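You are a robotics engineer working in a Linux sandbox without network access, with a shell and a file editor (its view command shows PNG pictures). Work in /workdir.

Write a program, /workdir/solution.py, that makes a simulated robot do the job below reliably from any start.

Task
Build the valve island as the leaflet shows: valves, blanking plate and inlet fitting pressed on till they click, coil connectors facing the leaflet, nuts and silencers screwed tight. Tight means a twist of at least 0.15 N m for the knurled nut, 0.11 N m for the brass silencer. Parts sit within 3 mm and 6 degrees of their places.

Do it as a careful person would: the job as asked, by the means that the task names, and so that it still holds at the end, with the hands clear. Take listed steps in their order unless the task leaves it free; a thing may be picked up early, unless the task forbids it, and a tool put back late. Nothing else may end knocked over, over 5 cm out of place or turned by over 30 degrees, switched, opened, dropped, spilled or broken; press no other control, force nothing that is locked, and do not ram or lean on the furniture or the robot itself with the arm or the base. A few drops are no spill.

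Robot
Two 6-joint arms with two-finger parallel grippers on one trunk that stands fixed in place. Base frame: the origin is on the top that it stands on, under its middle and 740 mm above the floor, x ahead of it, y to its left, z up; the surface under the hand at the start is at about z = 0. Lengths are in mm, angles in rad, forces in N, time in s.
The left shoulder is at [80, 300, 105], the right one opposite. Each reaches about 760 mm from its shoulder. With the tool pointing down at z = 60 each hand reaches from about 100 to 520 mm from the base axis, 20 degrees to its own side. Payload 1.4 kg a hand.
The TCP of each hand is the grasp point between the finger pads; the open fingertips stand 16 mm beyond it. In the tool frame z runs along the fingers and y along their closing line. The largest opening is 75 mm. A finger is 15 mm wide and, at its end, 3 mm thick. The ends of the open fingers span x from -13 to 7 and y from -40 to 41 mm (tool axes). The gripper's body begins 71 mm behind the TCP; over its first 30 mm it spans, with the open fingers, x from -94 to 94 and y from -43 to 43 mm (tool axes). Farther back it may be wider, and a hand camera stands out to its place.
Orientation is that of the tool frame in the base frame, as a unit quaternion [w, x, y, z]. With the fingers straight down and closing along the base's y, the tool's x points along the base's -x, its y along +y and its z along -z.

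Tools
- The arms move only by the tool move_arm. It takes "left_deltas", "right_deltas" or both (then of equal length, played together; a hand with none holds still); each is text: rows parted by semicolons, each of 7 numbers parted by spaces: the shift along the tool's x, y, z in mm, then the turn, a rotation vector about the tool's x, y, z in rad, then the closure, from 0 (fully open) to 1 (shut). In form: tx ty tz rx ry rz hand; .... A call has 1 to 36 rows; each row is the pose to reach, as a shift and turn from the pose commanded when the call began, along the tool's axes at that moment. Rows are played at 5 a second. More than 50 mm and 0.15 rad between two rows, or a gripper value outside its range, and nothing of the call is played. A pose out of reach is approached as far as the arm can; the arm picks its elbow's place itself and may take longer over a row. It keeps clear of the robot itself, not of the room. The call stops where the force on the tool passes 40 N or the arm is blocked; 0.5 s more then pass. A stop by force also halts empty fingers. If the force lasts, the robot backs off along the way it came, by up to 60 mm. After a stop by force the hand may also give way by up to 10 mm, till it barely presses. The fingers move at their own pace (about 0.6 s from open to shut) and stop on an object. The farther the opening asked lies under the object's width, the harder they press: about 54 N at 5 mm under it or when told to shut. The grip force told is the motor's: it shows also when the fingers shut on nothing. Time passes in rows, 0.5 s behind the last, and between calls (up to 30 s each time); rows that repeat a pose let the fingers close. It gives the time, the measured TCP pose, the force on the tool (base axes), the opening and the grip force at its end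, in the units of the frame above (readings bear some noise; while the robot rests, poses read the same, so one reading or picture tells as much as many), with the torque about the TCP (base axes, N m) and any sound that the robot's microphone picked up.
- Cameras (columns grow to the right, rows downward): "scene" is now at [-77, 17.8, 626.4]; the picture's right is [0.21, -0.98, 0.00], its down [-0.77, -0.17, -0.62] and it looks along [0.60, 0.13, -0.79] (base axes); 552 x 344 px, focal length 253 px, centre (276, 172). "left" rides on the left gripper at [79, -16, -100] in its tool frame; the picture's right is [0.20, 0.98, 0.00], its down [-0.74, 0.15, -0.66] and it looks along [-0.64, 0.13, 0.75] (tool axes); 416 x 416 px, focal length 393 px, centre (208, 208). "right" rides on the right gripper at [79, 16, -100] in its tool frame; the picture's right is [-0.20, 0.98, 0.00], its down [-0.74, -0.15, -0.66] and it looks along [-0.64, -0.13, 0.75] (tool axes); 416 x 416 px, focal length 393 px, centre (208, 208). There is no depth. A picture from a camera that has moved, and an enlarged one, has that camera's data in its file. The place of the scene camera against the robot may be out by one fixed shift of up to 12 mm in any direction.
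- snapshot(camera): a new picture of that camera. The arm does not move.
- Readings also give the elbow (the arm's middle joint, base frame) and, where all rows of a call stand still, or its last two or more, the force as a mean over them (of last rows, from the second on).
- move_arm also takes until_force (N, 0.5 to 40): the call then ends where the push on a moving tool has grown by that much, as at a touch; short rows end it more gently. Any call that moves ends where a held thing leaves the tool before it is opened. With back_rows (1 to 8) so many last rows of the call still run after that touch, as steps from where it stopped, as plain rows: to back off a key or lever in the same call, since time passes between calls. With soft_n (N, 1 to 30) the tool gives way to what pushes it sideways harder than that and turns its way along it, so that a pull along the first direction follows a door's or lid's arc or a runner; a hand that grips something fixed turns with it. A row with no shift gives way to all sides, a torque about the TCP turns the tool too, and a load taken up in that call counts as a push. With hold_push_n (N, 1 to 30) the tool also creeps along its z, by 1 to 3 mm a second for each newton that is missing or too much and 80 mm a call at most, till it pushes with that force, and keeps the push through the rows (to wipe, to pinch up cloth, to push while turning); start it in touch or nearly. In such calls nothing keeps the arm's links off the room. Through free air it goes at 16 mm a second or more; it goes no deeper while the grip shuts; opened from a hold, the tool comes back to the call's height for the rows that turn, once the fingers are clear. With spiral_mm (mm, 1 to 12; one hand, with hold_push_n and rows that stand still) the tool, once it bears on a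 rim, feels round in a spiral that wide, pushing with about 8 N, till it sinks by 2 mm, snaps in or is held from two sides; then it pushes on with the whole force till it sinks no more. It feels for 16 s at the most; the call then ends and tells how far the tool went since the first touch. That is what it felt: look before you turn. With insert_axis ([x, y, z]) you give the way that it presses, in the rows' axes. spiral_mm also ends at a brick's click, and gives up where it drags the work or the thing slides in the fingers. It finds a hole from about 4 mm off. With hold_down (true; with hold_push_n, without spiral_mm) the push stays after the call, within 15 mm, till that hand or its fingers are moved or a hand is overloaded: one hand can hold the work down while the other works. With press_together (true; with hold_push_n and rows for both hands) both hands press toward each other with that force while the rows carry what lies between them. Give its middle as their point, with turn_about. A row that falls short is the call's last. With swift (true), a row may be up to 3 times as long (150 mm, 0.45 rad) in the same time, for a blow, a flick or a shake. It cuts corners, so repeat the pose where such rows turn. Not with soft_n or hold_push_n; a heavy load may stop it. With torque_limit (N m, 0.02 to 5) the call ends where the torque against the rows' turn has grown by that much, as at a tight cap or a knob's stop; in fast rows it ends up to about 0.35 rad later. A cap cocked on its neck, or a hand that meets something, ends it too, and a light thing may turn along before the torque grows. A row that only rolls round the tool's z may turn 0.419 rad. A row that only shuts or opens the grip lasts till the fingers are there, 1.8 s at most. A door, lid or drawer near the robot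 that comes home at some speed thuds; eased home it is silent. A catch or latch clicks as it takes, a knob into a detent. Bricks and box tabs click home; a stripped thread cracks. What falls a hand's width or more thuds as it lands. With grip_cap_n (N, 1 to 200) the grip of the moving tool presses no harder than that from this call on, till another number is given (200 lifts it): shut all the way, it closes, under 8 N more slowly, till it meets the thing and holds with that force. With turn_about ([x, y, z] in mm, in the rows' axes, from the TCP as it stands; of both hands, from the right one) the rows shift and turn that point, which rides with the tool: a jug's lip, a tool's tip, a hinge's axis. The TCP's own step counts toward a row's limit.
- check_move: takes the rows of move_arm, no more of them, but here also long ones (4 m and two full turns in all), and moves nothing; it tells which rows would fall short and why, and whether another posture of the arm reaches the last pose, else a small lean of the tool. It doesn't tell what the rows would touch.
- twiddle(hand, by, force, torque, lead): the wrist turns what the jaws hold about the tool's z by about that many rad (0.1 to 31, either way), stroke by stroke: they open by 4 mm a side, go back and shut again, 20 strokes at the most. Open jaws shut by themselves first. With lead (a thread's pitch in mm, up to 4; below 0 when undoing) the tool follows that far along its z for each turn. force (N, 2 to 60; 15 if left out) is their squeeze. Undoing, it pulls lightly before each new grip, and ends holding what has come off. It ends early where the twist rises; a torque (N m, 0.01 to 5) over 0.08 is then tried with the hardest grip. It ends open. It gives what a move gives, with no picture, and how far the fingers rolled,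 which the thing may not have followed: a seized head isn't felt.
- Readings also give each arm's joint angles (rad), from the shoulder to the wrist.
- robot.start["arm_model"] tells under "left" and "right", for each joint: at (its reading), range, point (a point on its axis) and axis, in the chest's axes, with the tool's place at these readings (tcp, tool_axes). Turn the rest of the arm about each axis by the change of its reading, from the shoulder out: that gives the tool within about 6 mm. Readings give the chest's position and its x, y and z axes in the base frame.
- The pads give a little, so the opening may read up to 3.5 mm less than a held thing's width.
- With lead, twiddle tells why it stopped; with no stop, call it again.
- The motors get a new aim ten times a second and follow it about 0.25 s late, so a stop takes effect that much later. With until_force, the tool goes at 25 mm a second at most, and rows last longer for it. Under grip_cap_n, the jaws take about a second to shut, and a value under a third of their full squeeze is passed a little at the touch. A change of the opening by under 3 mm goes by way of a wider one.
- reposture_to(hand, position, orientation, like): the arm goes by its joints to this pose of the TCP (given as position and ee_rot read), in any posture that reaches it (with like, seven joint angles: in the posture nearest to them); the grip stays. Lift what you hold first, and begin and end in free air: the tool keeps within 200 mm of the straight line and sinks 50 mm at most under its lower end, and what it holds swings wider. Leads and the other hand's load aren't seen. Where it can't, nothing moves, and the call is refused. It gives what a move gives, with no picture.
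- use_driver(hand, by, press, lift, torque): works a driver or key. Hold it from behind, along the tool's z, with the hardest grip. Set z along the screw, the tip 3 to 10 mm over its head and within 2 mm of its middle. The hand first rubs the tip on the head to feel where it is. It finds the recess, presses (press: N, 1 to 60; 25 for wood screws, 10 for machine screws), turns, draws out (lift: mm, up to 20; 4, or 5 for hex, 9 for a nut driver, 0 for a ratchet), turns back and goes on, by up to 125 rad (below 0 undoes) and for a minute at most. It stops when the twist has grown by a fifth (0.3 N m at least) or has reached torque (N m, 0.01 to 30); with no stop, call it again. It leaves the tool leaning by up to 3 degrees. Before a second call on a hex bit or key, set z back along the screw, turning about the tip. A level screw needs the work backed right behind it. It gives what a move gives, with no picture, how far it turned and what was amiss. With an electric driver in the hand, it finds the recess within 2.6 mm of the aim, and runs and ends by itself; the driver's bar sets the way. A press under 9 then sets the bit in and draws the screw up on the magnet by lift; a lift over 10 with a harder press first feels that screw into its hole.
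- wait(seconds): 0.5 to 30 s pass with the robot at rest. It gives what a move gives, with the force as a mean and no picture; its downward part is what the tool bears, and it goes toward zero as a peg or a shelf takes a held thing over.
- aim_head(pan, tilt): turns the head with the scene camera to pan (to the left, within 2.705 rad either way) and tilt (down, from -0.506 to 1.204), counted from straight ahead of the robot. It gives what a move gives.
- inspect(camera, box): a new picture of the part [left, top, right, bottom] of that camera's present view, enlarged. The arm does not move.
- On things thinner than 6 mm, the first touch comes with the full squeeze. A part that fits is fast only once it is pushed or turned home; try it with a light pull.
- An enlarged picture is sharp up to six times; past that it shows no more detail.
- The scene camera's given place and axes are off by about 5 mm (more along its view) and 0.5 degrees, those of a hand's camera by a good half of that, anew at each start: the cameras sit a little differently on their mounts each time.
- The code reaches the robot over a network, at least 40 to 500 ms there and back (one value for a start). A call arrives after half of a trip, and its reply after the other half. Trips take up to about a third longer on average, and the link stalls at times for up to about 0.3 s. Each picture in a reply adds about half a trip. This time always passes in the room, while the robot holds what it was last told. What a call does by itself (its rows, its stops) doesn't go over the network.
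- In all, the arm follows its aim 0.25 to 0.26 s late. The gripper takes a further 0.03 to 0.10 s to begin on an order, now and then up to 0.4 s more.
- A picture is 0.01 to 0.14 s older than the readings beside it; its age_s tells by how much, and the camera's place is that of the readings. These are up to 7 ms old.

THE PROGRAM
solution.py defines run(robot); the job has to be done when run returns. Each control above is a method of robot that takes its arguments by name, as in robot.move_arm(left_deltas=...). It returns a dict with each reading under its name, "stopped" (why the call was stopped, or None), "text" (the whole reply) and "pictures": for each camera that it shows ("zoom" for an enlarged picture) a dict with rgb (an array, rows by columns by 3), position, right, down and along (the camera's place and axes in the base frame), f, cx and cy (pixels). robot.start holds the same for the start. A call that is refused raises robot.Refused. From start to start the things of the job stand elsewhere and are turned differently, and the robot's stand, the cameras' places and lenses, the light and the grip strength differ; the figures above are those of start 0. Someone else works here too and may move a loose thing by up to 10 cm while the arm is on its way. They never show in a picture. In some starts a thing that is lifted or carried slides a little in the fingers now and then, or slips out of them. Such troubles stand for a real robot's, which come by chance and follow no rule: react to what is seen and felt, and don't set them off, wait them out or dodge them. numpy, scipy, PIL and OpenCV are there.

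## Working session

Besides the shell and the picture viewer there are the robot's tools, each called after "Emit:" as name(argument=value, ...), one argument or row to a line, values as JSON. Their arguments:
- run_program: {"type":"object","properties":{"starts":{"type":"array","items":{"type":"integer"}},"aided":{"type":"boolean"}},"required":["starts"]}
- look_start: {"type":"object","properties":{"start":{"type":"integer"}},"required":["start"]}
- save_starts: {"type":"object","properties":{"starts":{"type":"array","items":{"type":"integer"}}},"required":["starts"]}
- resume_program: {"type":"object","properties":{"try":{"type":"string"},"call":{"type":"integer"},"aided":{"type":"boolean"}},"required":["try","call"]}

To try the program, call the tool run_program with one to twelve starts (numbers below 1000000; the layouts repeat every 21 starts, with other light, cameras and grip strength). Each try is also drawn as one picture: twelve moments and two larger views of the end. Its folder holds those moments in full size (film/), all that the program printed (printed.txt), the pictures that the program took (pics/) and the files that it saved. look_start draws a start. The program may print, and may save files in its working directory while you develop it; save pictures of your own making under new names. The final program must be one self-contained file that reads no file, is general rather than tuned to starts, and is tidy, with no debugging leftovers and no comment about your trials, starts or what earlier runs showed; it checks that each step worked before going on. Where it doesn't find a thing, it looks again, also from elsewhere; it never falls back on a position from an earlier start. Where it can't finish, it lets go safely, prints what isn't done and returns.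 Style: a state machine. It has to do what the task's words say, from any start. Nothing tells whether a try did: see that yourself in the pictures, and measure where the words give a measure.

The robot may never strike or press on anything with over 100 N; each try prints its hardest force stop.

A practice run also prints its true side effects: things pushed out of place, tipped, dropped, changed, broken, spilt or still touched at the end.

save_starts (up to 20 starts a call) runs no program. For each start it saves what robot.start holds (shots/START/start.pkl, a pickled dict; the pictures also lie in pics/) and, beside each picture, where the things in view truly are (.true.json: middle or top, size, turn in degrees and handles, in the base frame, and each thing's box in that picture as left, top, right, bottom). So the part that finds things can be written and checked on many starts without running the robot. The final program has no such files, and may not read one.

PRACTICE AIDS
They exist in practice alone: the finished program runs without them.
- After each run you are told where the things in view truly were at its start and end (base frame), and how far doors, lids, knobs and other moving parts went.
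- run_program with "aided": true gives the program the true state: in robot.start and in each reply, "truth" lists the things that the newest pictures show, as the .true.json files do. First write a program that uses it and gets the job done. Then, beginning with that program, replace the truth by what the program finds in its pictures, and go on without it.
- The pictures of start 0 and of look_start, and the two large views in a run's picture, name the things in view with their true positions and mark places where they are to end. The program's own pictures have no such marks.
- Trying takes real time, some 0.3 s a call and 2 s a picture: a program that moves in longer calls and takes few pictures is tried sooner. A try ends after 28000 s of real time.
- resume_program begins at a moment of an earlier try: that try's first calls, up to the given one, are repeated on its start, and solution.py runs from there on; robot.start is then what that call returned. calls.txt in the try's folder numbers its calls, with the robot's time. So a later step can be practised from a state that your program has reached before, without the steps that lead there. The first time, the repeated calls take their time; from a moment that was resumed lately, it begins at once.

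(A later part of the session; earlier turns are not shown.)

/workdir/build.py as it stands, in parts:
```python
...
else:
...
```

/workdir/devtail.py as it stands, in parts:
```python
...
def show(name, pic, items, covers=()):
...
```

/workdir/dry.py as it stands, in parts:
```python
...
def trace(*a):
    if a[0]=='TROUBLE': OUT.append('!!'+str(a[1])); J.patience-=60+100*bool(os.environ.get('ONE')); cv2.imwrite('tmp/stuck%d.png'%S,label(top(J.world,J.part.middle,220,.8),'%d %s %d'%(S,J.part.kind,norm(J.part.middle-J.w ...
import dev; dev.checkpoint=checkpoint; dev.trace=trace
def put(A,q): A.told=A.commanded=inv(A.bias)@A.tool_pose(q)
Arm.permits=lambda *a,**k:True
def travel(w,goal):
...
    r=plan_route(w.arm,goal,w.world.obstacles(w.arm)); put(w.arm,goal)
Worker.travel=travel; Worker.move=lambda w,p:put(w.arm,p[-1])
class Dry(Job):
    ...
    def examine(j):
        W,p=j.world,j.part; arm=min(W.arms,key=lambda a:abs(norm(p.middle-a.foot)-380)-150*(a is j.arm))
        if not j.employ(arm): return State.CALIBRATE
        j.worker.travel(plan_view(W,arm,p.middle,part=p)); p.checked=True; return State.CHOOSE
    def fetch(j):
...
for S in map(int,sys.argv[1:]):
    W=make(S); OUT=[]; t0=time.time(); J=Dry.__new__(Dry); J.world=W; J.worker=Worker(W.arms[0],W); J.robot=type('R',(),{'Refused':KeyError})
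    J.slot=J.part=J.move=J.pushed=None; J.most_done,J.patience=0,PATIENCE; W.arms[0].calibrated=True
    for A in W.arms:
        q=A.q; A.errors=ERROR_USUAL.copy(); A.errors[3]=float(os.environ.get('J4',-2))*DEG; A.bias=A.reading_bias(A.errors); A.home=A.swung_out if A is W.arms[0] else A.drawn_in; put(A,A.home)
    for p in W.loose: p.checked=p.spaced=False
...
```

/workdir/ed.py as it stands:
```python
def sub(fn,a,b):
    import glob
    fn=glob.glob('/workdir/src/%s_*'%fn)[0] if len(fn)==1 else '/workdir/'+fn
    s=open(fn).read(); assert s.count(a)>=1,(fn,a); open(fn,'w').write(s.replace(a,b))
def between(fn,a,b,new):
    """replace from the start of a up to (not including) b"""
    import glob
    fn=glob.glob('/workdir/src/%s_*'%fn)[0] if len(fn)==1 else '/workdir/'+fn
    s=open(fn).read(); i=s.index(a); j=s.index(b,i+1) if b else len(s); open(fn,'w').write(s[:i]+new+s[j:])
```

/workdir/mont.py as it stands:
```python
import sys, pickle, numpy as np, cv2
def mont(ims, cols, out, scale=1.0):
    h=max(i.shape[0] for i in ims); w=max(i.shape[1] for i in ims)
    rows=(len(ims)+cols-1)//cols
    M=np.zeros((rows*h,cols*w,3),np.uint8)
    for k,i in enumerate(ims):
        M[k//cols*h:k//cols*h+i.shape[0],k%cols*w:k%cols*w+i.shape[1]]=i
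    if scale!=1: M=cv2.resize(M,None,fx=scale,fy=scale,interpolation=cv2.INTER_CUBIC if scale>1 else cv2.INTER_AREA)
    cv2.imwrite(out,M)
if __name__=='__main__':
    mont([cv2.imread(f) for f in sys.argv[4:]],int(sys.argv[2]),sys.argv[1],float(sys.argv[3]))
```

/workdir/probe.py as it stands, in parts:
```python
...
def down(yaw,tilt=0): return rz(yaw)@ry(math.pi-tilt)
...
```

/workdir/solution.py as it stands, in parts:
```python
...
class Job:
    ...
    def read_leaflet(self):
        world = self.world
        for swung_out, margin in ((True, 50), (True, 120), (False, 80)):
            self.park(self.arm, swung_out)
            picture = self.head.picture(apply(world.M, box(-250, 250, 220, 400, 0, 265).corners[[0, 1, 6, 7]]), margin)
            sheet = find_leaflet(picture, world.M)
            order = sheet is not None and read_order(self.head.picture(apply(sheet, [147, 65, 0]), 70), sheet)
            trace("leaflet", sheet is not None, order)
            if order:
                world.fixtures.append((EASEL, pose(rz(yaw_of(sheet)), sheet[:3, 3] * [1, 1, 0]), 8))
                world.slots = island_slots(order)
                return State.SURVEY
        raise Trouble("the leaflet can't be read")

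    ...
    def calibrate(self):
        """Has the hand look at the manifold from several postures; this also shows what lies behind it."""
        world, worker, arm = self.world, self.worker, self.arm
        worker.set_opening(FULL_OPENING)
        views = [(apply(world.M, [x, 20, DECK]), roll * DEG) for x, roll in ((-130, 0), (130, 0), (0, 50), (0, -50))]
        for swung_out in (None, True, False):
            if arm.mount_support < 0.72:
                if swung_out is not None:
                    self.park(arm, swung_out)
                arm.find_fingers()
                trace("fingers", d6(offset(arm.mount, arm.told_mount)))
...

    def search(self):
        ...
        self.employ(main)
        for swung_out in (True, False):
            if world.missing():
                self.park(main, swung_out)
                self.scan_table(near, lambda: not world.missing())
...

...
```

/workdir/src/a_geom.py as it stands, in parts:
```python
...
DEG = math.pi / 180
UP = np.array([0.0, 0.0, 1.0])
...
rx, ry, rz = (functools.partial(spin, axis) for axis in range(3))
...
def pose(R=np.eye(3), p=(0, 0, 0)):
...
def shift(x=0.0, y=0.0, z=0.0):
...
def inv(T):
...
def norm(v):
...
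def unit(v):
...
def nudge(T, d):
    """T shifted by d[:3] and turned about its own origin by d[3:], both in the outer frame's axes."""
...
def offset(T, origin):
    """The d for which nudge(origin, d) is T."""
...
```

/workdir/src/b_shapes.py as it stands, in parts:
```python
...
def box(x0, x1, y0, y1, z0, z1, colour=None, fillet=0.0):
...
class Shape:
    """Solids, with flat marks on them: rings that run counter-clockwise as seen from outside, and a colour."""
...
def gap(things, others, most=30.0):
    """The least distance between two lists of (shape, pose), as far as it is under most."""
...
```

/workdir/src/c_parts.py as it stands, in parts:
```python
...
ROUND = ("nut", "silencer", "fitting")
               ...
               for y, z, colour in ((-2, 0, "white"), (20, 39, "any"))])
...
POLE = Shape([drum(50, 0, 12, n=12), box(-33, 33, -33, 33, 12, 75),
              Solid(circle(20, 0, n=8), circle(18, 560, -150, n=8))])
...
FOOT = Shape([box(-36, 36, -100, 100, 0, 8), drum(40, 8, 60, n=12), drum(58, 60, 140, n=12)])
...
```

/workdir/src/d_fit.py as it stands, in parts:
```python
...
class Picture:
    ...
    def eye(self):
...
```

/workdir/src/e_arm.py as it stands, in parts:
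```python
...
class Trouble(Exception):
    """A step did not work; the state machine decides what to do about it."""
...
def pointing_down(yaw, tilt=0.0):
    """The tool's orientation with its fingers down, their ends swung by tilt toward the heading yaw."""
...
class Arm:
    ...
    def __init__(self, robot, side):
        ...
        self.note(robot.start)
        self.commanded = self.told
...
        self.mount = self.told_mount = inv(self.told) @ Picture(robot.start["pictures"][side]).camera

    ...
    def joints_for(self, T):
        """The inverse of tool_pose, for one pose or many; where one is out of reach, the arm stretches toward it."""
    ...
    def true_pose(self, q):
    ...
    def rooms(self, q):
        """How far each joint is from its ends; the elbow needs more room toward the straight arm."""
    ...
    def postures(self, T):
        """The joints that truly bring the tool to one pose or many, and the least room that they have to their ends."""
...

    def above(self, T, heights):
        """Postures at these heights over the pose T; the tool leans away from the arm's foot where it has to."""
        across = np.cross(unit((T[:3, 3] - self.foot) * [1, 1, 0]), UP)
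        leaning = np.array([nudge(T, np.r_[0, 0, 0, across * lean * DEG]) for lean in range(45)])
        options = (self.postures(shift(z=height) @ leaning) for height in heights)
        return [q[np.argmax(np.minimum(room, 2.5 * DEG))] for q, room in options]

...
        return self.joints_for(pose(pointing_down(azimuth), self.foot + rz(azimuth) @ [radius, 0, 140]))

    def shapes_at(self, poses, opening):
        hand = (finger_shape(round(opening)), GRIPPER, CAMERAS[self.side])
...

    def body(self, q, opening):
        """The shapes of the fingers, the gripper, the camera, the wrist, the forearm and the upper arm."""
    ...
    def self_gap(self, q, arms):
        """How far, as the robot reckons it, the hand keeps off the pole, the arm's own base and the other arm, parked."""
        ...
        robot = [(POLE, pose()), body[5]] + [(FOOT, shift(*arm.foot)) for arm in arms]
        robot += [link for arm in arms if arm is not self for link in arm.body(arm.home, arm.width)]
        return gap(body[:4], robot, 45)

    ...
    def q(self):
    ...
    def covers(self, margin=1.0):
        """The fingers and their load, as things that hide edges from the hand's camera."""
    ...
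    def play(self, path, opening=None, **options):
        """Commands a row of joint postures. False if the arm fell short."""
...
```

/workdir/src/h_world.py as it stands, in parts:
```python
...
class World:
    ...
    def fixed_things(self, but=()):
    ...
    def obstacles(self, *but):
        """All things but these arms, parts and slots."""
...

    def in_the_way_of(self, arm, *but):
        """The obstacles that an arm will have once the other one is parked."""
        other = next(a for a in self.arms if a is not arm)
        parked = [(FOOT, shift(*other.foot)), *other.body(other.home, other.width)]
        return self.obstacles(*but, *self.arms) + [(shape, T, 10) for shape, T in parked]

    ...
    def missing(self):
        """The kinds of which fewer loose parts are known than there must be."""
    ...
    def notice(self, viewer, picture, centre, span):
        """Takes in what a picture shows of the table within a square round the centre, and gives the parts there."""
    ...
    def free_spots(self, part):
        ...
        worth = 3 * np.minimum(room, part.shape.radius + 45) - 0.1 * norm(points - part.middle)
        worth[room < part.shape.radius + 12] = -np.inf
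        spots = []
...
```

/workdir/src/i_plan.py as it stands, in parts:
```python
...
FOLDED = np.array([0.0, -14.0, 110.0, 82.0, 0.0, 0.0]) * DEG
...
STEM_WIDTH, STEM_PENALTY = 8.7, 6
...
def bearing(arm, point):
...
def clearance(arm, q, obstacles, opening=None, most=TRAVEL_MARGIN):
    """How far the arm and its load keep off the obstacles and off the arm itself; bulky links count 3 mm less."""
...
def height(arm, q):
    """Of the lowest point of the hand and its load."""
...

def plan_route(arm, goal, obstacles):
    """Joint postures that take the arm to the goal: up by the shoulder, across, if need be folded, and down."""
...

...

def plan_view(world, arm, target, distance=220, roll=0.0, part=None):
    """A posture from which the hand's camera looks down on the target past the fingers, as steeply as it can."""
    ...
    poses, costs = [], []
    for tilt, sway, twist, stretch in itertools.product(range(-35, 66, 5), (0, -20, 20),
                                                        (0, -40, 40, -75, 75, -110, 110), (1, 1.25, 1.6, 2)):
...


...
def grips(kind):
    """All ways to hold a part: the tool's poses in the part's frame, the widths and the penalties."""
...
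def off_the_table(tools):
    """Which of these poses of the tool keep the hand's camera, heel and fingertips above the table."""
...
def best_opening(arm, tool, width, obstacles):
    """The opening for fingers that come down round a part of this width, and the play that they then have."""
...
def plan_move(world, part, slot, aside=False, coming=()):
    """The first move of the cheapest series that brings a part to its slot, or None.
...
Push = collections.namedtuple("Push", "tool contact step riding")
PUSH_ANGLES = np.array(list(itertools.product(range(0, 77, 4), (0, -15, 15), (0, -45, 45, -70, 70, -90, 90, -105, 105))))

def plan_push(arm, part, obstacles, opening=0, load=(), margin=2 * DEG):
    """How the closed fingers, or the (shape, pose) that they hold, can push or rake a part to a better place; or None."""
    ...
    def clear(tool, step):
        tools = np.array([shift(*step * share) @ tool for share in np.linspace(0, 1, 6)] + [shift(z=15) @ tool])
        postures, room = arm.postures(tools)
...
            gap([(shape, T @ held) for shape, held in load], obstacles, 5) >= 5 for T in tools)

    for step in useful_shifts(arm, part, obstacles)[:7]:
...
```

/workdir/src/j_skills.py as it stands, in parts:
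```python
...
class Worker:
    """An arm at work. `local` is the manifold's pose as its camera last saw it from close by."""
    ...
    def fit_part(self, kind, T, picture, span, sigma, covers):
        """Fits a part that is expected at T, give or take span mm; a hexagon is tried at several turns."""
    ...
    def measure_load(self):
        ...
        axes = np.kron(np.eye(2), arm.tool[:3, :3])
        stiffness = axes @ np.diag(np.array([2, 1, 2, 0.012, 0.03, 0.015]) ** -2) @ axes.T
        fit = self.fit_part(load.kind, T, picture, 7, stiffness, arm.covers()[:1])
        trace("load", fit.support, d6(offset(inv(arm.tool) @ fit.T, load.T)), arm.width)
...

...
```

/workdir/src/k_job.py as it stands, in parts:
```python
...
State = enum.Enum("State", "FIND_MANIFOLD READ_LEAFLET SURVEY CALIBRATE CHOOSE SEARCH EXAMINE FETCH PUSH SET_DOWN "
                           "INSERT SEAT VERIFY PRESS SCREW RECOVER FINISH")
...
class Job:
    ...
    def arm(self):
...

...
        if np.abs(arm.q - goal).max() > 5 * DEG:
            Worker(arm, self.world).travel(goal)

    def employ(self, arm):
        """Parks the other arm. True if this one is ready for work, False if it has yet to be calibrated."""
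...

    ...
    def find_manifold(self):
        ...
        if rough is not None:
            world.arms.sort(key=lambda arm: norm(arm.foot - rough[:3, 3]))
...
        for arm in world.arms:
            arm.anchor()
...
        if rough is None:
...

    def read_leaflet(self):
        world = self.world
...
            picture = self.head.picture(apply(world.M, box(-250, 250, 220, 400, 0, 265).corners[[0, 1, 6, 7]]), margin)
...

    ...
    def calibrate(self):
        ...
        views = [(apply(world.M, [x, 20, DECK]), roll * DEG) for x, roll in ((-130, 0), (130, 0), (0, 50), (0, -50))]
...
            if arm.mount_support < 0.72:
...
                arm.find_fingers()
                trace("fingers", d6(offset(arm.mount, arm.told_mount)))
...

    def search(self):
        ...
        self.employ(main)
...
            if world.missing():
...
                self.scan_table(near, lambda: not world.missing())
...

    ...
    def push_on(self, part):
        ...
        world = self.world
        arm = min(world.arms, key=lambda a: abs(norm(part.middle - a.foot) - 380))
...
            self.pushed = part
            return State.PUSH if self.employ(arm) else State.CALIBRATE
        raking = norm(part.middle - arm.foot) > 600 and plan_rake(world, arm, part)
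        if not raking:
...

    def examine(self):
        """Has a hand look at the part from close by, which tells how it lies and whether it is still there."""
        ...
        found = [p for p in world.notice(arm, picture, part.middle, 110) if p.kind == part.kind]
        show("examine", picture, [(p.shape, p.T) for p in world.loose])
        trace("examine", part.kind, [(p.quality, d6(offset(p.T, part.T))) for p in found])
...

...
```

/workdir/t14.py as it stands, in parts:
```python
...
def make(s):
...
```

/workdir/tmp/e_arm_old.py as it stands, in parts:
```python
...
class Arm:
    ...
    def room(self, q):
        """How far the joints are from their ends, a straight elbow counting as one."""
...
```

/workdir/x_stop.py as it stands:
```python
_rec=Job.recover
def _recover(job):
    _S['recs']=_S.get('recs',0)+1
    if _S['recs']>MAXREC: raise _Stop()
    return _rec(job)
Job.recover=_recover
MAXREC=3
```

View /workdir/tmp/m.png

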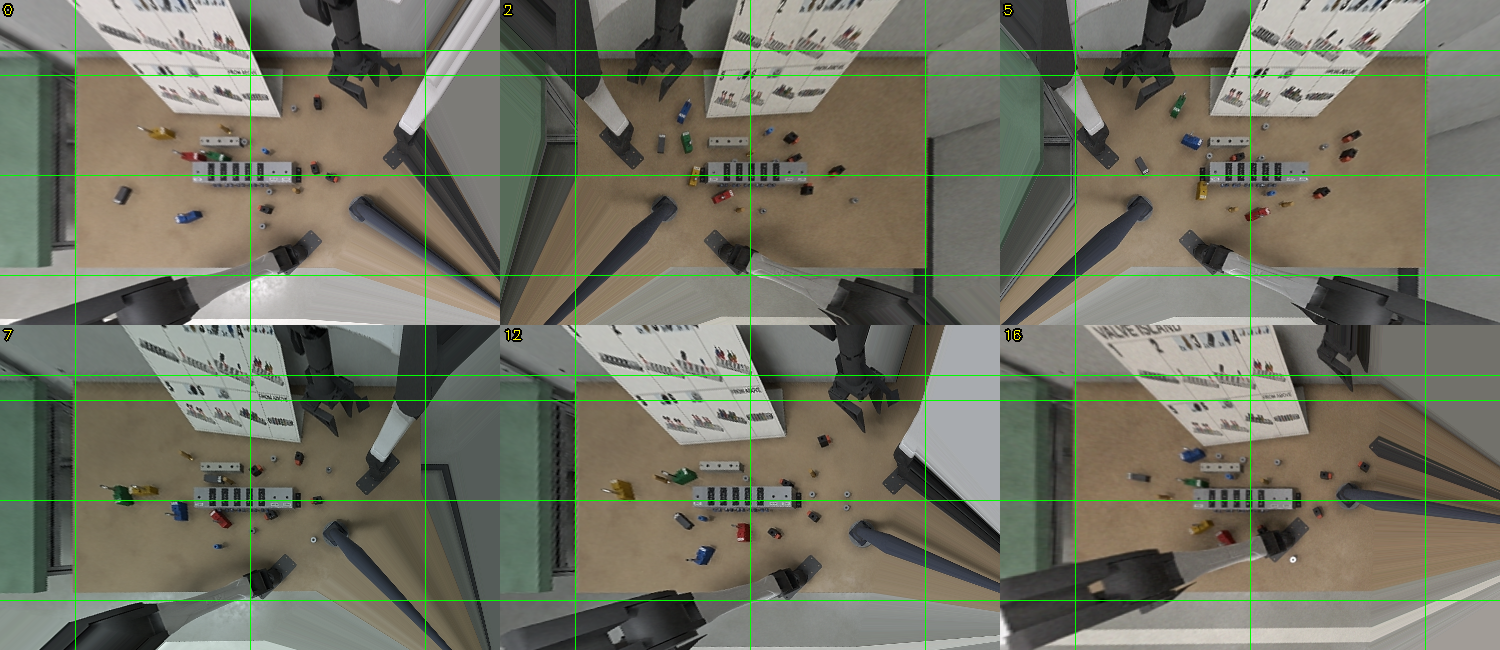

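```bash
cd /workdir && cat > tmp/e.py <<'E'
from ed import *
sub('e','''        self.commanded = self.told
        self.mount''','''        self.commanded = self.told
        self.swung_out, self.drawn_in = self.parking(-self.sign * 70 * DEG, 262), self.parking(self.q[0], 142)
        self.home = self.drawn_in
        self.mount''')
between('e','    def parking(self','    def shapes_at','''    def parking(self, azimuth, radius):
        return self.joints_for(pose(pointing_down(azimuth), self.foot + rz(azimuth) @ [radius, 0, 140]))

''')
sub('e','''[arm.body(arm.parking(), 40)[link] for arm in arms if arm is not self for link in (4, 5)]''','''[link for arm in arms if arm is not self for link in arm.body(arm.home, arm.width)]''')
sub('h','''*other.body(other.parking(), 0)[4:]]''','''*other.body(other.home, other.width)]''')
between('k','    def park(self','    def employ','''    def park(self, arm, posture=None):
        goal = arm.home if posture is None else posture
        if np.abs(arm.q - goal).max() > 5 * DEG:
            Worker(arm, self.world).travel(goal)

''')
sub('k','''            world.arms.sort(key=lambda arm: norm(arm.foot - rough[:3, 3]))
''','''            world.arms.sort(key=lambda arm: norm(arm.foot - rough[:3, 3]))
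            world.arms[0].home = world.arms[0].swung_out
''')
sub('k','''            goal = arm.parking()
            arm.play([np.r_[arm.q[0], goal[1:]], goal])''','''            arm.play([np.r_[arm.q[0], arm.home[1:]], arm.home])''')
sub('k','''        for swung_out, margin in ((True, 50), (True, 120), (False, 80)):
            self.park(self.arm, swung_out)''','''        for posture, margin in ((self.arm.swung_out, 50), (self.arm.swung_out, 120), (self.arm.drawn_in, 80)):
            self.park(self.arm, posture)''')
sub('k','''        for swung_out in (None, True, False):
            if arm.mount_support < 0.72:
                if swung_out is not None:
                    self.park(arm, swung_out)
''','''        for posture in (arm.q, arm.home, arm.drawn_in):
            if arm.mount_support < 0.72:
                self.park(arm, posture)
''')
sub('k','''        for swung_out in (True, False):
            if world.missing():
                self.park(main, swung_out)''','''        for posture in (main.swung_out, main.drawn_in):
            if world.missing():
                self.park(main, posture)''')
sub('c','POLE = Shape','BACK_BOARD = Shape([box(-720, 720, 468, 500, 0, 600)])\nPOLE = Shape')
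sub('h','''        return self.fixed_things(but) + [(p.shape, p.T, 3) for p in self.loose if p not in but]''',
'''        return self.fixed_things(but) + [(p.shape, p.T, 3) for p in self.loose if p not in but] + [(BACK_BOARD, self.M, 8)]''')
sub('dry.py',"put(A,A.parking())","A.home=A.swung_out if A is W.arms[0] else A.drawn_in; put(A,A.home)")
sub('dry.py',"def travel(w,goal):\n","def travel(w,goal):\n    global GOAL; GOAL=goal\n")
sub('dry.py',"J.patience-=60;","J.patience-=60+100*bool(os.environ.get('ONE'));")
E
./py tmp/e.py; cat > tmp/r.py <<'E'
exec(open('dry.py').read())
A=J.arm; ob=W.obstacles(A)
print(A.q/DEG,GOAL/DEG,A.width,[(round(clearance(A,q,ob)),round(height(A,q))) for q in (A.q,GOAL)])
def lifted(q, level):
    while height(A, q) < level and q[1] > -45 * DEG: q = q - np.eye(6)[1] * DEG
    return q
for e in (A.q,GOAL):
    print([(round(clearance(A,q,ob)),round(height(A,q))) for q in np.linspace(e,lifted(e,135),6)])
E
for s in 4 14; do ONE=1 J4=-6 ./py tmp/r.py $s; done
```

```text
4 13s done 4 moves 8 PUSH:coi@607/t36/72r !!no clear way for the right arm
[ 35.99 -24.08 140.87  69.12   0.08 -41.76] [-25.4   11.94 107.23  66.84   0.    64.6 ] 36.0 [(15, 25), (15, 32)]
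[(15, 25), (15, 31), (15, 36), (15, 42), (15, 49), (15, 55)]
[(15, 32), (15, 53), (15, 74), (15, 94), (15, 115), (15, 136)]
14 18s done 0 moves 7 red50s> PUSH:pla@750/t68/200r PUSH:pla@550/t24/31 sil-15w> !!no clear way for the left arm
[-129.35   37.17   85.98   86.91   18.48  -35.37] [ 26.78   0.97 127.     5.52  34.74  23.61] 26 [(8, 24), (15, 63)]
[(8, 24), (14, 45), (12, 68), (6, 90), (-2, 113), (-5, 136)]
[(15, 63), (15, 78), (15, 93), (15, 108), (15, 122), (15, 137)]
```

```bash
cd /workdir && cat > tmp/e.py <<'E'
from ed import *
between('i','def plan_route','def plan_view','''def ways_up(arm, q):
    """Postures over q at several levels, reached by the shoulder alone or straight up."""
    found, turned = [], q
    for level in (85, 135, 190):
        while height(arm, turned) < level and turned[1] > -45 * DEG:
            turned = turned - np.eye(6)[1] * DEG
        straight = arm.above(arm.true_pose(q), [max(level - height(arm, q), 0)])[0]
        found += [up for up in (turned, straight) if height(arm, up) > level - 25 and arm.rooms(up).min() > -2 * DEG]
    return list(dict.fromkeys(map(tuple, found)))


def plan_route(arm, goal, obstacles):
    """Joint postures that take the arm to the goal: up, across, if need be folded, and down."""
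    @functools.lru_cache(maxsize=None)
    def clear(a, b, enough):
        between = np.linspace(a, b, int(np.abs(np.subtract(b, a)) @ [600, 600, 400, 250, 180, 130] / 35) + 2)
        return all(min(clearance(arm, q, obstacles), height(arm, q)) >= enough for q in between[1:])

    start, goal = tuple(arm.q), tuple(goal)
    crossings = sorted(itertools.product(*(enumerate(ways_up(arm, np.array(q))) for q in (start, goal))),
                       key=lambda pair: pair[0][0] + pair[1][0])
    routes = [[goal]] * int(norm(offset(arm.true_pose(np.array(goal)), arm.tool)[:2]) < 60)
    routes += [[up, over, goal] for (_, up), (_, over) in crossings]
    routes += [[up, *((q[0], *FOLDED[1:5], roll) for q in (start, goal)), over, goal]
               for (_, up), (_, over) in crossings for roll in (0, -90 * DEG, 90 * DEG)]
    wanted = min(min(clearance(arm, q, obstacles), height(arm, q)) for q in np.array([start, goal])) - 2
    usable = (np.array(route) for enough in (wanted, min(wanted - 2, 6)) for route in routes
              if all(clear(a, b, enough) for a, b in zip([start] + route, route)))
    route = next(filter(arm.permits, itertools.islice(usable, 30)), None)
    if route is None:
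        raise Trouble(f"no clear way for the {arm.side} arm")
    return route


''')
E
./py tmp/e.py; cat > tmp/r.py <<'E'
exec(open('dry.py').read())
A=J.arm; p=J.part; print(p.kind,p.middle-A.foot,A.low/DEG,A.high/DEG)
m=plan_move(W,p,[s for s in W.slots if s.kind==p.kind][0]); print(m and (A.postures(m.source@m.grip)[0]/DEG,m.play,m.final,m.arm is A))
d=plan_push(A,p,W.in_the_way_of(A,p)); print(d and (d.step,A.postures(d.tool)[0]/DEG))
E
for s in 6 11 15 16; do ONE=1 J4=-6 ./py tmp/r.py $s; done; J4=-6 ./dall 4 14
```

```text
6 1s done 0 moves 1 !!no view for the left hand
coil [ 78.45 -22.53  13.99] [-173.    -88.     17.76  -88.    -88.   -118.  ] [148. 118. 175.  88.  88. 118.]
None
None
11 22s done 12 moves 23 PUSH:gre@707/t64/200r yel50s> PUSH:red@741/t60/200r red40s !!no view for the left hand
nut [98.75  5.77  7.78] [-173.    -88.     17.76  -88.    -88.   -118.  ] [148. 118. 175.  88.  88. 118.]
(array([ 35.01,   3.57, 139.86,  70.22,  12.13, -21.87]), np.float64(9.0), np.True_, True)
None
15 15s done 4 moves 6 PUSH:fit@353/t0/136 !!no view for the right hand
green [94.68 18.24 33.12] [-148.    -88.     17.76  -88.    -88.   -118.  ] [173. 118. 175.  88.  88. 118.]
(array([-19.16,  -9.5 , 135.49,  79.  ,  -6.17,  17.43]), np.float64(9.0), np.False_, True)
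None
16 1s done 0 moves 1 !!no view for the left hand
nut [-79.43  28.26   7.75] [-173.    -88.     17.76  -88.    -88.   -118.  ] [148. 118. 175.  88.  88. 118.]
None
None
4 22s done 16 moves 21 PUSH:coi@607/t36/72r
14 24s done 0 moves 8 red50s> PUSH:pla@750/t68/200r PUSH:pla@550/t24/31 sil-15w> !!no clear way for the left arm !!no clear way for the left arm
```

```bash
cd /workdir && cat > tmp/r.py <<'E'
exec(open('dry.py').read())
A=J.arm; p=J.part
tools,widths,pen=grips(p.kind); rows=[]
for sp in np.arange(24 if p.kind in ROUND else 1)*15*DEG:
  H=p.T@pose(rz(sp))@tools; Q,room=A.postures(H)
  for g in np.flatnonzero((np.abs(H[:,2,1])<.14)&(H[:,2,2]<-.38)&off_the_table(H)&(room>0)):
    b=A.body(Q[g],widths[g]+5)
    rows.append(np.r_[best_opening(A,H[g],widths[g],W.in_the_way_of(A,p))[1],A.self_gap(Q[g],W.arms),widths[g],room[g]/DEG,Q[g]/DEG,[gap([x],[(FOOT,shift(*A.foot))]) for x in b[:3]],[gap([x],[b[5]]) for x in b[:3]],gap(b,W.in_the_way_of(A,p))])
rows=np.array(rows); print(rows[np.argsort(-np.minimum(rows[:,0],rows[:,1]))[:6]].round().astype(int))
E
for s in 6 16; do ONE=1 J4=-6 ./py tmp/r.py $s; done; cat > tmp/r2.py <<'E'
exec(open('dry.py').read())
A=J.arm; ob=W.obstacles(A)
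print(A.q/DEG,GOAL/DEG,A.width,[(round(clearance(A,q,ob)),round(height(A,q))) for q in (A.q,GOAL)])
for e in (A.q,GOAL):
  for u in ways_up(A,e): print([(round(clearance(A,q,ob)),round(height(A,q))) for q in np.linspace(e,u,6)])
E
ONE=1 J4=-6 ./py tmp/r2.py 14; python3 mont.py tmp/m.png 2 1 tmp/stuck6.png tmp/stuck14.png
```

```text
6 2s done 0 moves 1 !!no view for the left hand
[[-19  -1  24  18 -64  -4 144  73 -13  24   3   4  17   2   4  -8  18]
 [-19  -6  24  21 -62  -5 148  70 -14  26  -3  -4   9  -4  -4  -3   7]
 [-20  -6  24  19 -62  -7 147  72 -14  26  -3  -4  13  -6  -7  -3  12]
 [-21  -8  24  19 -59 -16 147  72 -10  30  -1  -4  11  -7  -9   2  25]
 [-21   2  24  17 -65   6 144  73 -17  21   1   3  14   3   7 -11   0]
 [-22   2  24  15 -66   8 141  75 -16  19   8   9  20  10  18 -10   7]]
16 1s done 0 moves 1 !!no view for the left hand
[[  -5  -18   22    3 -170    3  142   70   10  -17   17   19   13   22   18    8   30]
 [  -6  -18   22    3 -170    2  141   71   10  -17   14   21   13   20   18    9   30]
 [ -11  -23   22   13 -160    0  145   69   12  -22    9   11   23   11   10   13   30]
 [ -11  -25   22    0 -173   -9  146   68    8  -21   10   13    9   10    9   10   30]
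 [ -10  -26   22   13 -160   -1  144   70   12  -22    8   11   23   11   10   12   30]
 [ -22  -26   22   20  108   -5  149   68  -16   29   -2   -6    3    1   -5    1   30]]
14 23s done 0 moves 7 red50s> PUSH:pla@750/t68/200r PUSH:pla@550/t24/31 sil-15w> !!no clear way for the left arm
[-129.35   37.17   85.98   86.91   18.48  -35.37] [ 26.78   0.97 127.     5.52  34.74  23.61] 26 [(8, 24), (15, 63)]
[(8, 24), (14, 36), (14, 49), (14, 62), (11, 75), (6, 88)]
[(8, 24), (15, 36), (12, 47), (10, 59), (9, 71), (3, 83)]
[(8, 24), (14, 45), (12, 68), (6, 90), (-2, 113), (-5, 136)]
[(8, 24), (11, 45), (8, 67), (0, 89), (-10, 110), (-17, 132)]
[(8, 24), (14, 57), (6, 90), (-3, 124), (-11, 158), (-10, 191)]
[(8, 24), (9, 55), (1, 87), (-15, 121), (-23, 153), (-28, 186)]
[(15, 63), (15, 69), (15, 74), (15, 79), (15, 84), (15, 89)]
[(15, 63), (15, 68), (15, 72), (15, 76), (15, 81), (15, 85)]
[(15, 63), (15, 78), (15, 93), (15, 108), (15, 122), (15, 137)]
[(15, 63), (15, 77), (15, 91), (15, 106), (15, 120), (15, 135)]
[(15, 63), (15, 89), (15, 115), (15, 141), (15, 167), (15, 192)]
[(15, 63), (15, 88), (15, 113), (15, 138), (15, 164), (15, 190)]
```

```bash
cd /workdir && sed -n 60,124p src/f_see.py | grep -n "class Head" -A40 | cut -d- -f2- ; cat > tmp/e.py <<'E'
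from ed import *
sub('i','range(-35, 66, 5), (0, -20, 20),','range(-65, 66, 5), (0, -20, 20),')
sub('i','range(0, 77, 4), (0, -15, 15), (0, -45, 45, -70, 70, -90, 90, -105, 105))))','''(*range(-56, 0, 8), *range(0, 77, 4)), (0, -15, 15),
                                              (0, -45, 45, -70, 70, -90, 90, -105, 105))))''')
sub('h','''        worth[room < part.shape.radius + 12] = -np.inf''','''        worth[(room < part.shape.radius + 12) | (norm(points - POLE.centre * [1, 1, 0]) < 230)] = -np.inf''')
E
./py tmp/e.py;  J4=-6 TO=250 ./dall 6 11 15 16 14 19
```

```text
40:class Head:
    """The scene camera."""

    def __init__(self, robot):
        self.robot, self.whole = robot, Picture(robot.start["pictures"]["scene"])
        self.correction, self.table = pose(), None

    def placed(self, data):
        picture = Picture(data)
        picture.camera = self.correction @ picture.camera
        return picture

    def face(self, point):
        way = point - self.whole.eye
        self.robot.aim_head(pan=float(np.clip(math.atan2(way[1], way[0]), -2.0, 2.0)),
                            tilt=min(math.atan2(-way[2], norm(way[:2])), 1.2))
        self.whole = self.placed(self.robot.snapshot(camera="scene")["pictures"]["scene"])
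        return self.whole

    def picture(self, points, margin):
        """A picture enlarged round these points; the head turns if they are not all in view."""
        points = np.atleast_2d(points)
        if not self.whole.shows(self.whole.project(points), margin * self.whole.scale(points.mean(0))).all():
            self.face(points.mean(0))
        reply = self.robot.inspect(camera="scene", box=zoom_box(self.whole, points, margin))
        return self.placed(reply["pictures"]["zoom"])
6 5s done 0 moves 3 !!no view for the left hand !!no view for the left hand !!no view for the left hand
11 24s done 12 moves 25 PUSH:gre@707/t64/200r yel50s> PUSH:red@741/t60/200r red40s !!no view for the left hand !!no view for the left hand !!no view for the left hand
14 42s done 16 moves 25 red50s> PUSH:pla@750/t68/200r PUSH:pla@550/t24/31 sil-15w> pla30w(2)> red40s gre50s> coi10w<19>> CAL
15 16s done 4 moves 8 PUSH:fit@353/t0/136 !!no view for the right hand !!no view for the right hand !!no view for the right hand
16 4s done 0 moves 3 !!no view for the left hand !!no view for the left hand !!no view for the left hand
19 41s done 3 moves 9 PUSH:coi@553/t20/48r PUSH:coi@691/t64/200r PUSH:nut@701/t60/200r !!no clear way for the right arm SEARCH
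```

```bash
cd /workdir && cat > tmp/r.py <<'E'
from t14 import *
W=make(11); A=W.arms[0]; target=A.foot+[99,6,8]
rng=np.random.default_rng(0); Q=rng.uniform(A.low,A.high,(400000,6)); T=A.true_pose(Q); C=T@A.mount
loc=np.einsum('nji,nj->ni',C[:,:3,:3],target-C[:,:3,3]); uv=loc[:,:2]/loc[:,2:]
ok=(loc[:,2]>150)&(loc[:,2]<420)&(abs(uv[:,0])<.3)&(uv[:,1]>-.35)&(uv[:,1]<0)&(T[:,2,3]>100)&(A.rooms(Q).min(1)>3*DEG)
out=[]
for i in np.flatnonzero(ok):
    if height(A,Q[i])>85 and clearance(A,Q[i],W.obstacles(A),most=25)>=25: out.append(np.r_[math.acos(unit(C[i,:3,3]-target)[2])/DEG,loc[i,2],Q[i]/DEG,Q[i,1:4].sum()/DEG,A.self_gap(Q[i],W.arms)])
out=np.array(out); print(ok.sum(),len(out)); print(out[np.argsort(out[:,0])[:12]].round().astype(int))
E
./py tmp/r.py
```

```text
11 4
[[  15  269  -53  -46  133   87  -23  106  173   19]
 [  18  289  -21  -56  132   86  -18  112  161   28]
 [  27  311  -14  -58  129   86    3 -112  157   28]
 [  30  252   -6  -18  127   85   10  -48  194   28]]
```

```bash
cd /workdir && cat > tmp/e.py <<'E'
from ed import *
sub('i','range(-65, 66, 5), (0, -20, 20),','range(-20, 66, 5), (0, -20, 20),')
between('k','    def examine(self','        show("examine"','''    def view_of(self, part):
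        """The hand, or where that can't see the part the head, and its picture of the part."""
        try:
            self.worker.travel(plan_view(self.world, self.arm, part.middle, part=part))
            return self.arm, self.arm.picture()
        except Trouble:
            self.park(self.arm, self.arm.drawn_in if abs(bearing(self.arm, part.middle)) > 1 else None)
            return self.head, self.head.picture(part.middle, 130)

    def examine(self):
        """Looks at the part from close by, which tells how it lies and whether it is still there."""
        world, part = self.world, self.part
        if not self.employ(min(world.arms, key=lambda a: abs(norm(part.middle - a.foot) - 330) - 150 * (a is self.arm))):
            return State.CALIBRATE
        viewer, picture = self.view_of(part)
        world.loose.remove(part)
        found = [p for p in world.notice(viewer, picture, part.middle, 110) if p.kind == part.kind]
''')
between('k','''        arm = min(world.arms, key=lambda a: abs(norm(part.middle - a.foot) - 380))
        if plan_push''','        raking = ','''        arms = sorted(world.arms, key=lambda a: abs(norm(part.middle - a.foot) - 380))
        for arm in arms:
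            if plan_push(arm, part, world.in_the_way_of(arm, part)):
                self.pushed = part
                return State.PUSH if self.employ(arm) else State.CALIBRATE
        arm = arms[0]
''')
sub('dry.py',"- 380)" if 0 else "-380)-150","-330)-150")
sub('dry.py',"j.worker.travel(plan_view(W,arm,p.middle,part=p)); p.checked","j.view_of(p); p.checked")
sub('dry.py',"Arm.permits=","Arm.picture=lambda *a:None\nArm.permits=")
sub('dry.py',"J.world=W;","J.world=W; J.head=type('H',(),{'picture':lambda *a:OUT.append('HEAD')})();")
E
./py tmp/e.py;  J4=-6 TO=250 ./dall 6 11 15 16;  ONE=1 J4=-6 ./py tmp/r2.py 19
```

```text
6 17s done 3 moves 8 HEAD CAL PUSH:coi@582/t44/136r SEARCH
11 27s done 16 moves 27 PUSH:gre@707/t64/200r yel50s> PUSH:red@741/t60/200r red40s HEAD
15 21s done 7 moves 14 PUSH:fit@353/t0/136 HEAD gre-20s<17>> !!no clear way for the right arm SEARCH
16 33s done 0 moves 7 HEAD PUSH:nut@84/t40/96r !!no clear way for the left arm PUSH:nut@84/t40/96r !!no clear way for the left arm PUSH:nut@84/t40/96r !!no clear way for the left arm
19 106s done 16 moves 25 CAL PUSH:nut@564/t36/112 PUSH:coi@553/t20/48r PUSH:coi@691/t64/200r PUSH:nut@701/t60/200r
[  8.22   6.84  89.22  71.98 -36.36 -61.33] [  8.22   6.4   94.73  66.91 -36.36 -61.33] 32 [(15, 158), (15, 136)]
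[(15, 158), (15, 158), (15, 158), (15, 158), (15, 158), (15, 158)]
[(15, 158), (15, 158), (15, 158), (15, 158), (15, 158), (15, 158)]
[(15, 158), (15, 165), (15, 171), (15, 178), (15, 185), (15, 191)]
[(15, 158), (15, 165), (15, 171), (15, 177), (15, 184), (15, 190)]
[(15, 136), (15, 136), (15, 136), (15, 136), (15, 136), (15, 136)]
[(15, 136), (15, 136), (15, 136), (15, 136), (15, 136), (15, 136)]
[(15, 136), (15, 147), (15, 158), (15, 169), (15, 180), (15, 191)]
[(15, 136), (15, 147), (15, 158), (15, 169), (15, 179), (15, 190)]
```

```bash
cd /workdir && sed -i 's/print(\[(round(clearance(A,q,ob)),round(height(A,q))) for q in np.linspace(e,u,6)\])/print(*["%d,%d"%(clearance(A,q,ob),height(A,q)) for q in np.linspace(e,u,6)])/' tmp/r2.py; (ONE=1 J4=-6 ./py tmp/r2.py 15 > tmp/a.txt & ONE=1 J4=-6 ./py tmp/r2.py 16; wait; cat tmp/a.txt)
```

```text
16 12s done 0 moves 3 HEAD PUSH:nut@84/t40/96r !!no clear way for the left arm
[ 63.65 -18.77 116.77  82.01   0.     0.  ] [116.77 -37.69 139.81  90.11  -7.84  37.31] 0 [(15, 120), (-18, 75)]
15,120 15,120 15,120 15,120 15,120 15,120
15,120 15,120 15,120 15,120 15,120 15,120
15,120 15,123 15,126 15,130 15,133 15,137
15,120 15,123 15,126 15,129 15,132 15,135
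15,120 15,133 15,146 15,159 15,171 15,182
15,120 15,133 15,147 15,161 15,175 15,189
15 18s done 4 moves 8 PUSH:fit@353/t0/136 HEAD gre-20s<17>> !!no clear way for the right arm
[-19.16 -11.53 131.11  85.42  -6.17  17.43] [-15.97  37.32  68.5   79.83  20.   -91.03] 18.7 [(15, 25), (15, 32)]
15,25 0,36 -6,48 -6,60 -6,71 -6,82
15,32 15,43 15,55 15,67 15,79 15,90
15,32 15,41 15,51 15,61 15,70 15,80
15,32 15,53 15,73 15,94 15,115 15,136
15,32 15,50 15,69 15,88 15,108 15,127
15,32 15,64 15,97 15,129 15,162 15,194
15,32 15,60 15,89 15,119 15,149 15,179
```

```bash
cd /workdir && cat > tmp/e.py <<'E'
from ed import *
between('e','    def above(self','    def parking','''    def above(self, T, heights):
        """Postures at these heights over the pose T; the tool leans where it has to, and backs off the arm's base."""
        out = (T[:3, 3] - self.foot) * [1, 1, 0]
        leaning = np.array([nudge(T, np.r_[0, 0, 0, np.cross(unit(out), UP) * lean * DEG]) for lean in range(45)])
        way = UP + np.clip((150 - norm(out)) / 50, 0, 1) * (unit(out) - T[:3, 1] * (unit(out) @ T[:3, 1]))
        options = (self.postures(shift(*way * height) @ leaning) for height in heights)
        return [q[np.argmax(np.minimum(room, 2.5 * DEG))] for q, room in options]

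''')
sub('i','''for up in (turned, straight) if''','''for up in (turned, straight, (straight + [q[0], *FOLDED[1:5], q[5]]) / 2)
                  if''')
sub('i','''[shift(z=15) @ tool])
        postures, room = arm.postures(tools)
        return room.min() > margin and all(clearance(arm, q, obstacles, opening, 3) >= 3 for q in postures) and all(
            gap([(shape, T @ held) for shape, held in load], obstacles, 5) >= 5 for T in tools)''','''[shift(z=15) @ tool])
        postures, room = arm.postures(tools)
        return (room.min() > margin and all(clearance(arm, q, obstacles, opening, 3) >= 3 for q in postures)
                and all(gap([(shape, T @ held) for shape, held in load], obstacles, 5) >= 5 for T in tools)
                and all(arm.self_gap(q, [arm]) > 5 for q in (*postures, *arm.above(tool, [50]))))''')
E
./py tmp/e.py;  J4=-6 TO=250 ./dall 15 16
```

```text
15 31s done 16 moves 22 PUSH:fit@353/t0/136 HEAD gre-20s<17>>
16 105s done 10 moves 20 HEAD PUSH:fit@466/t56/64r [97] yel0s gre0s !!no clear way for the left arm !!no clear way for the left arm !!no clear way for the left arm
```

```bash
cd /workdir && cat > tmp/e.py <<'E'
from ed import *
sub('j','''        stiffness = axes @ np.diag(np.array([2, 1, 2, 0.012, 0.03, 0.015]) ** -2) @ axes.T
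        fit = self.fit_part(load.kind, T, picture, 7, stiffness, arm.covers()[:1])''','''        spread = axes @ np.diag(np.array([2, 1, 2, 0.012, 0.03, 0.015]) ** 2) @ axes.T
        spread[3:, 3:] += np.outer(T[:3, 2], T[:3, 2]) * 0.08 ** 2 * (arm.width < STEM_WIDTH + 3)
        fit = self.fit_part(load.kind, T, picture, 7, np.linalg.inv(spread), arm.covers()[:1])''')
E
./py tmp/e.py; sed -i 's/MAXREC=3/MAXREC=6/' x_stop.py; python3 build.py -x '_S["t"]>2300' -f x_stop.py
```

```text
(no output)
```

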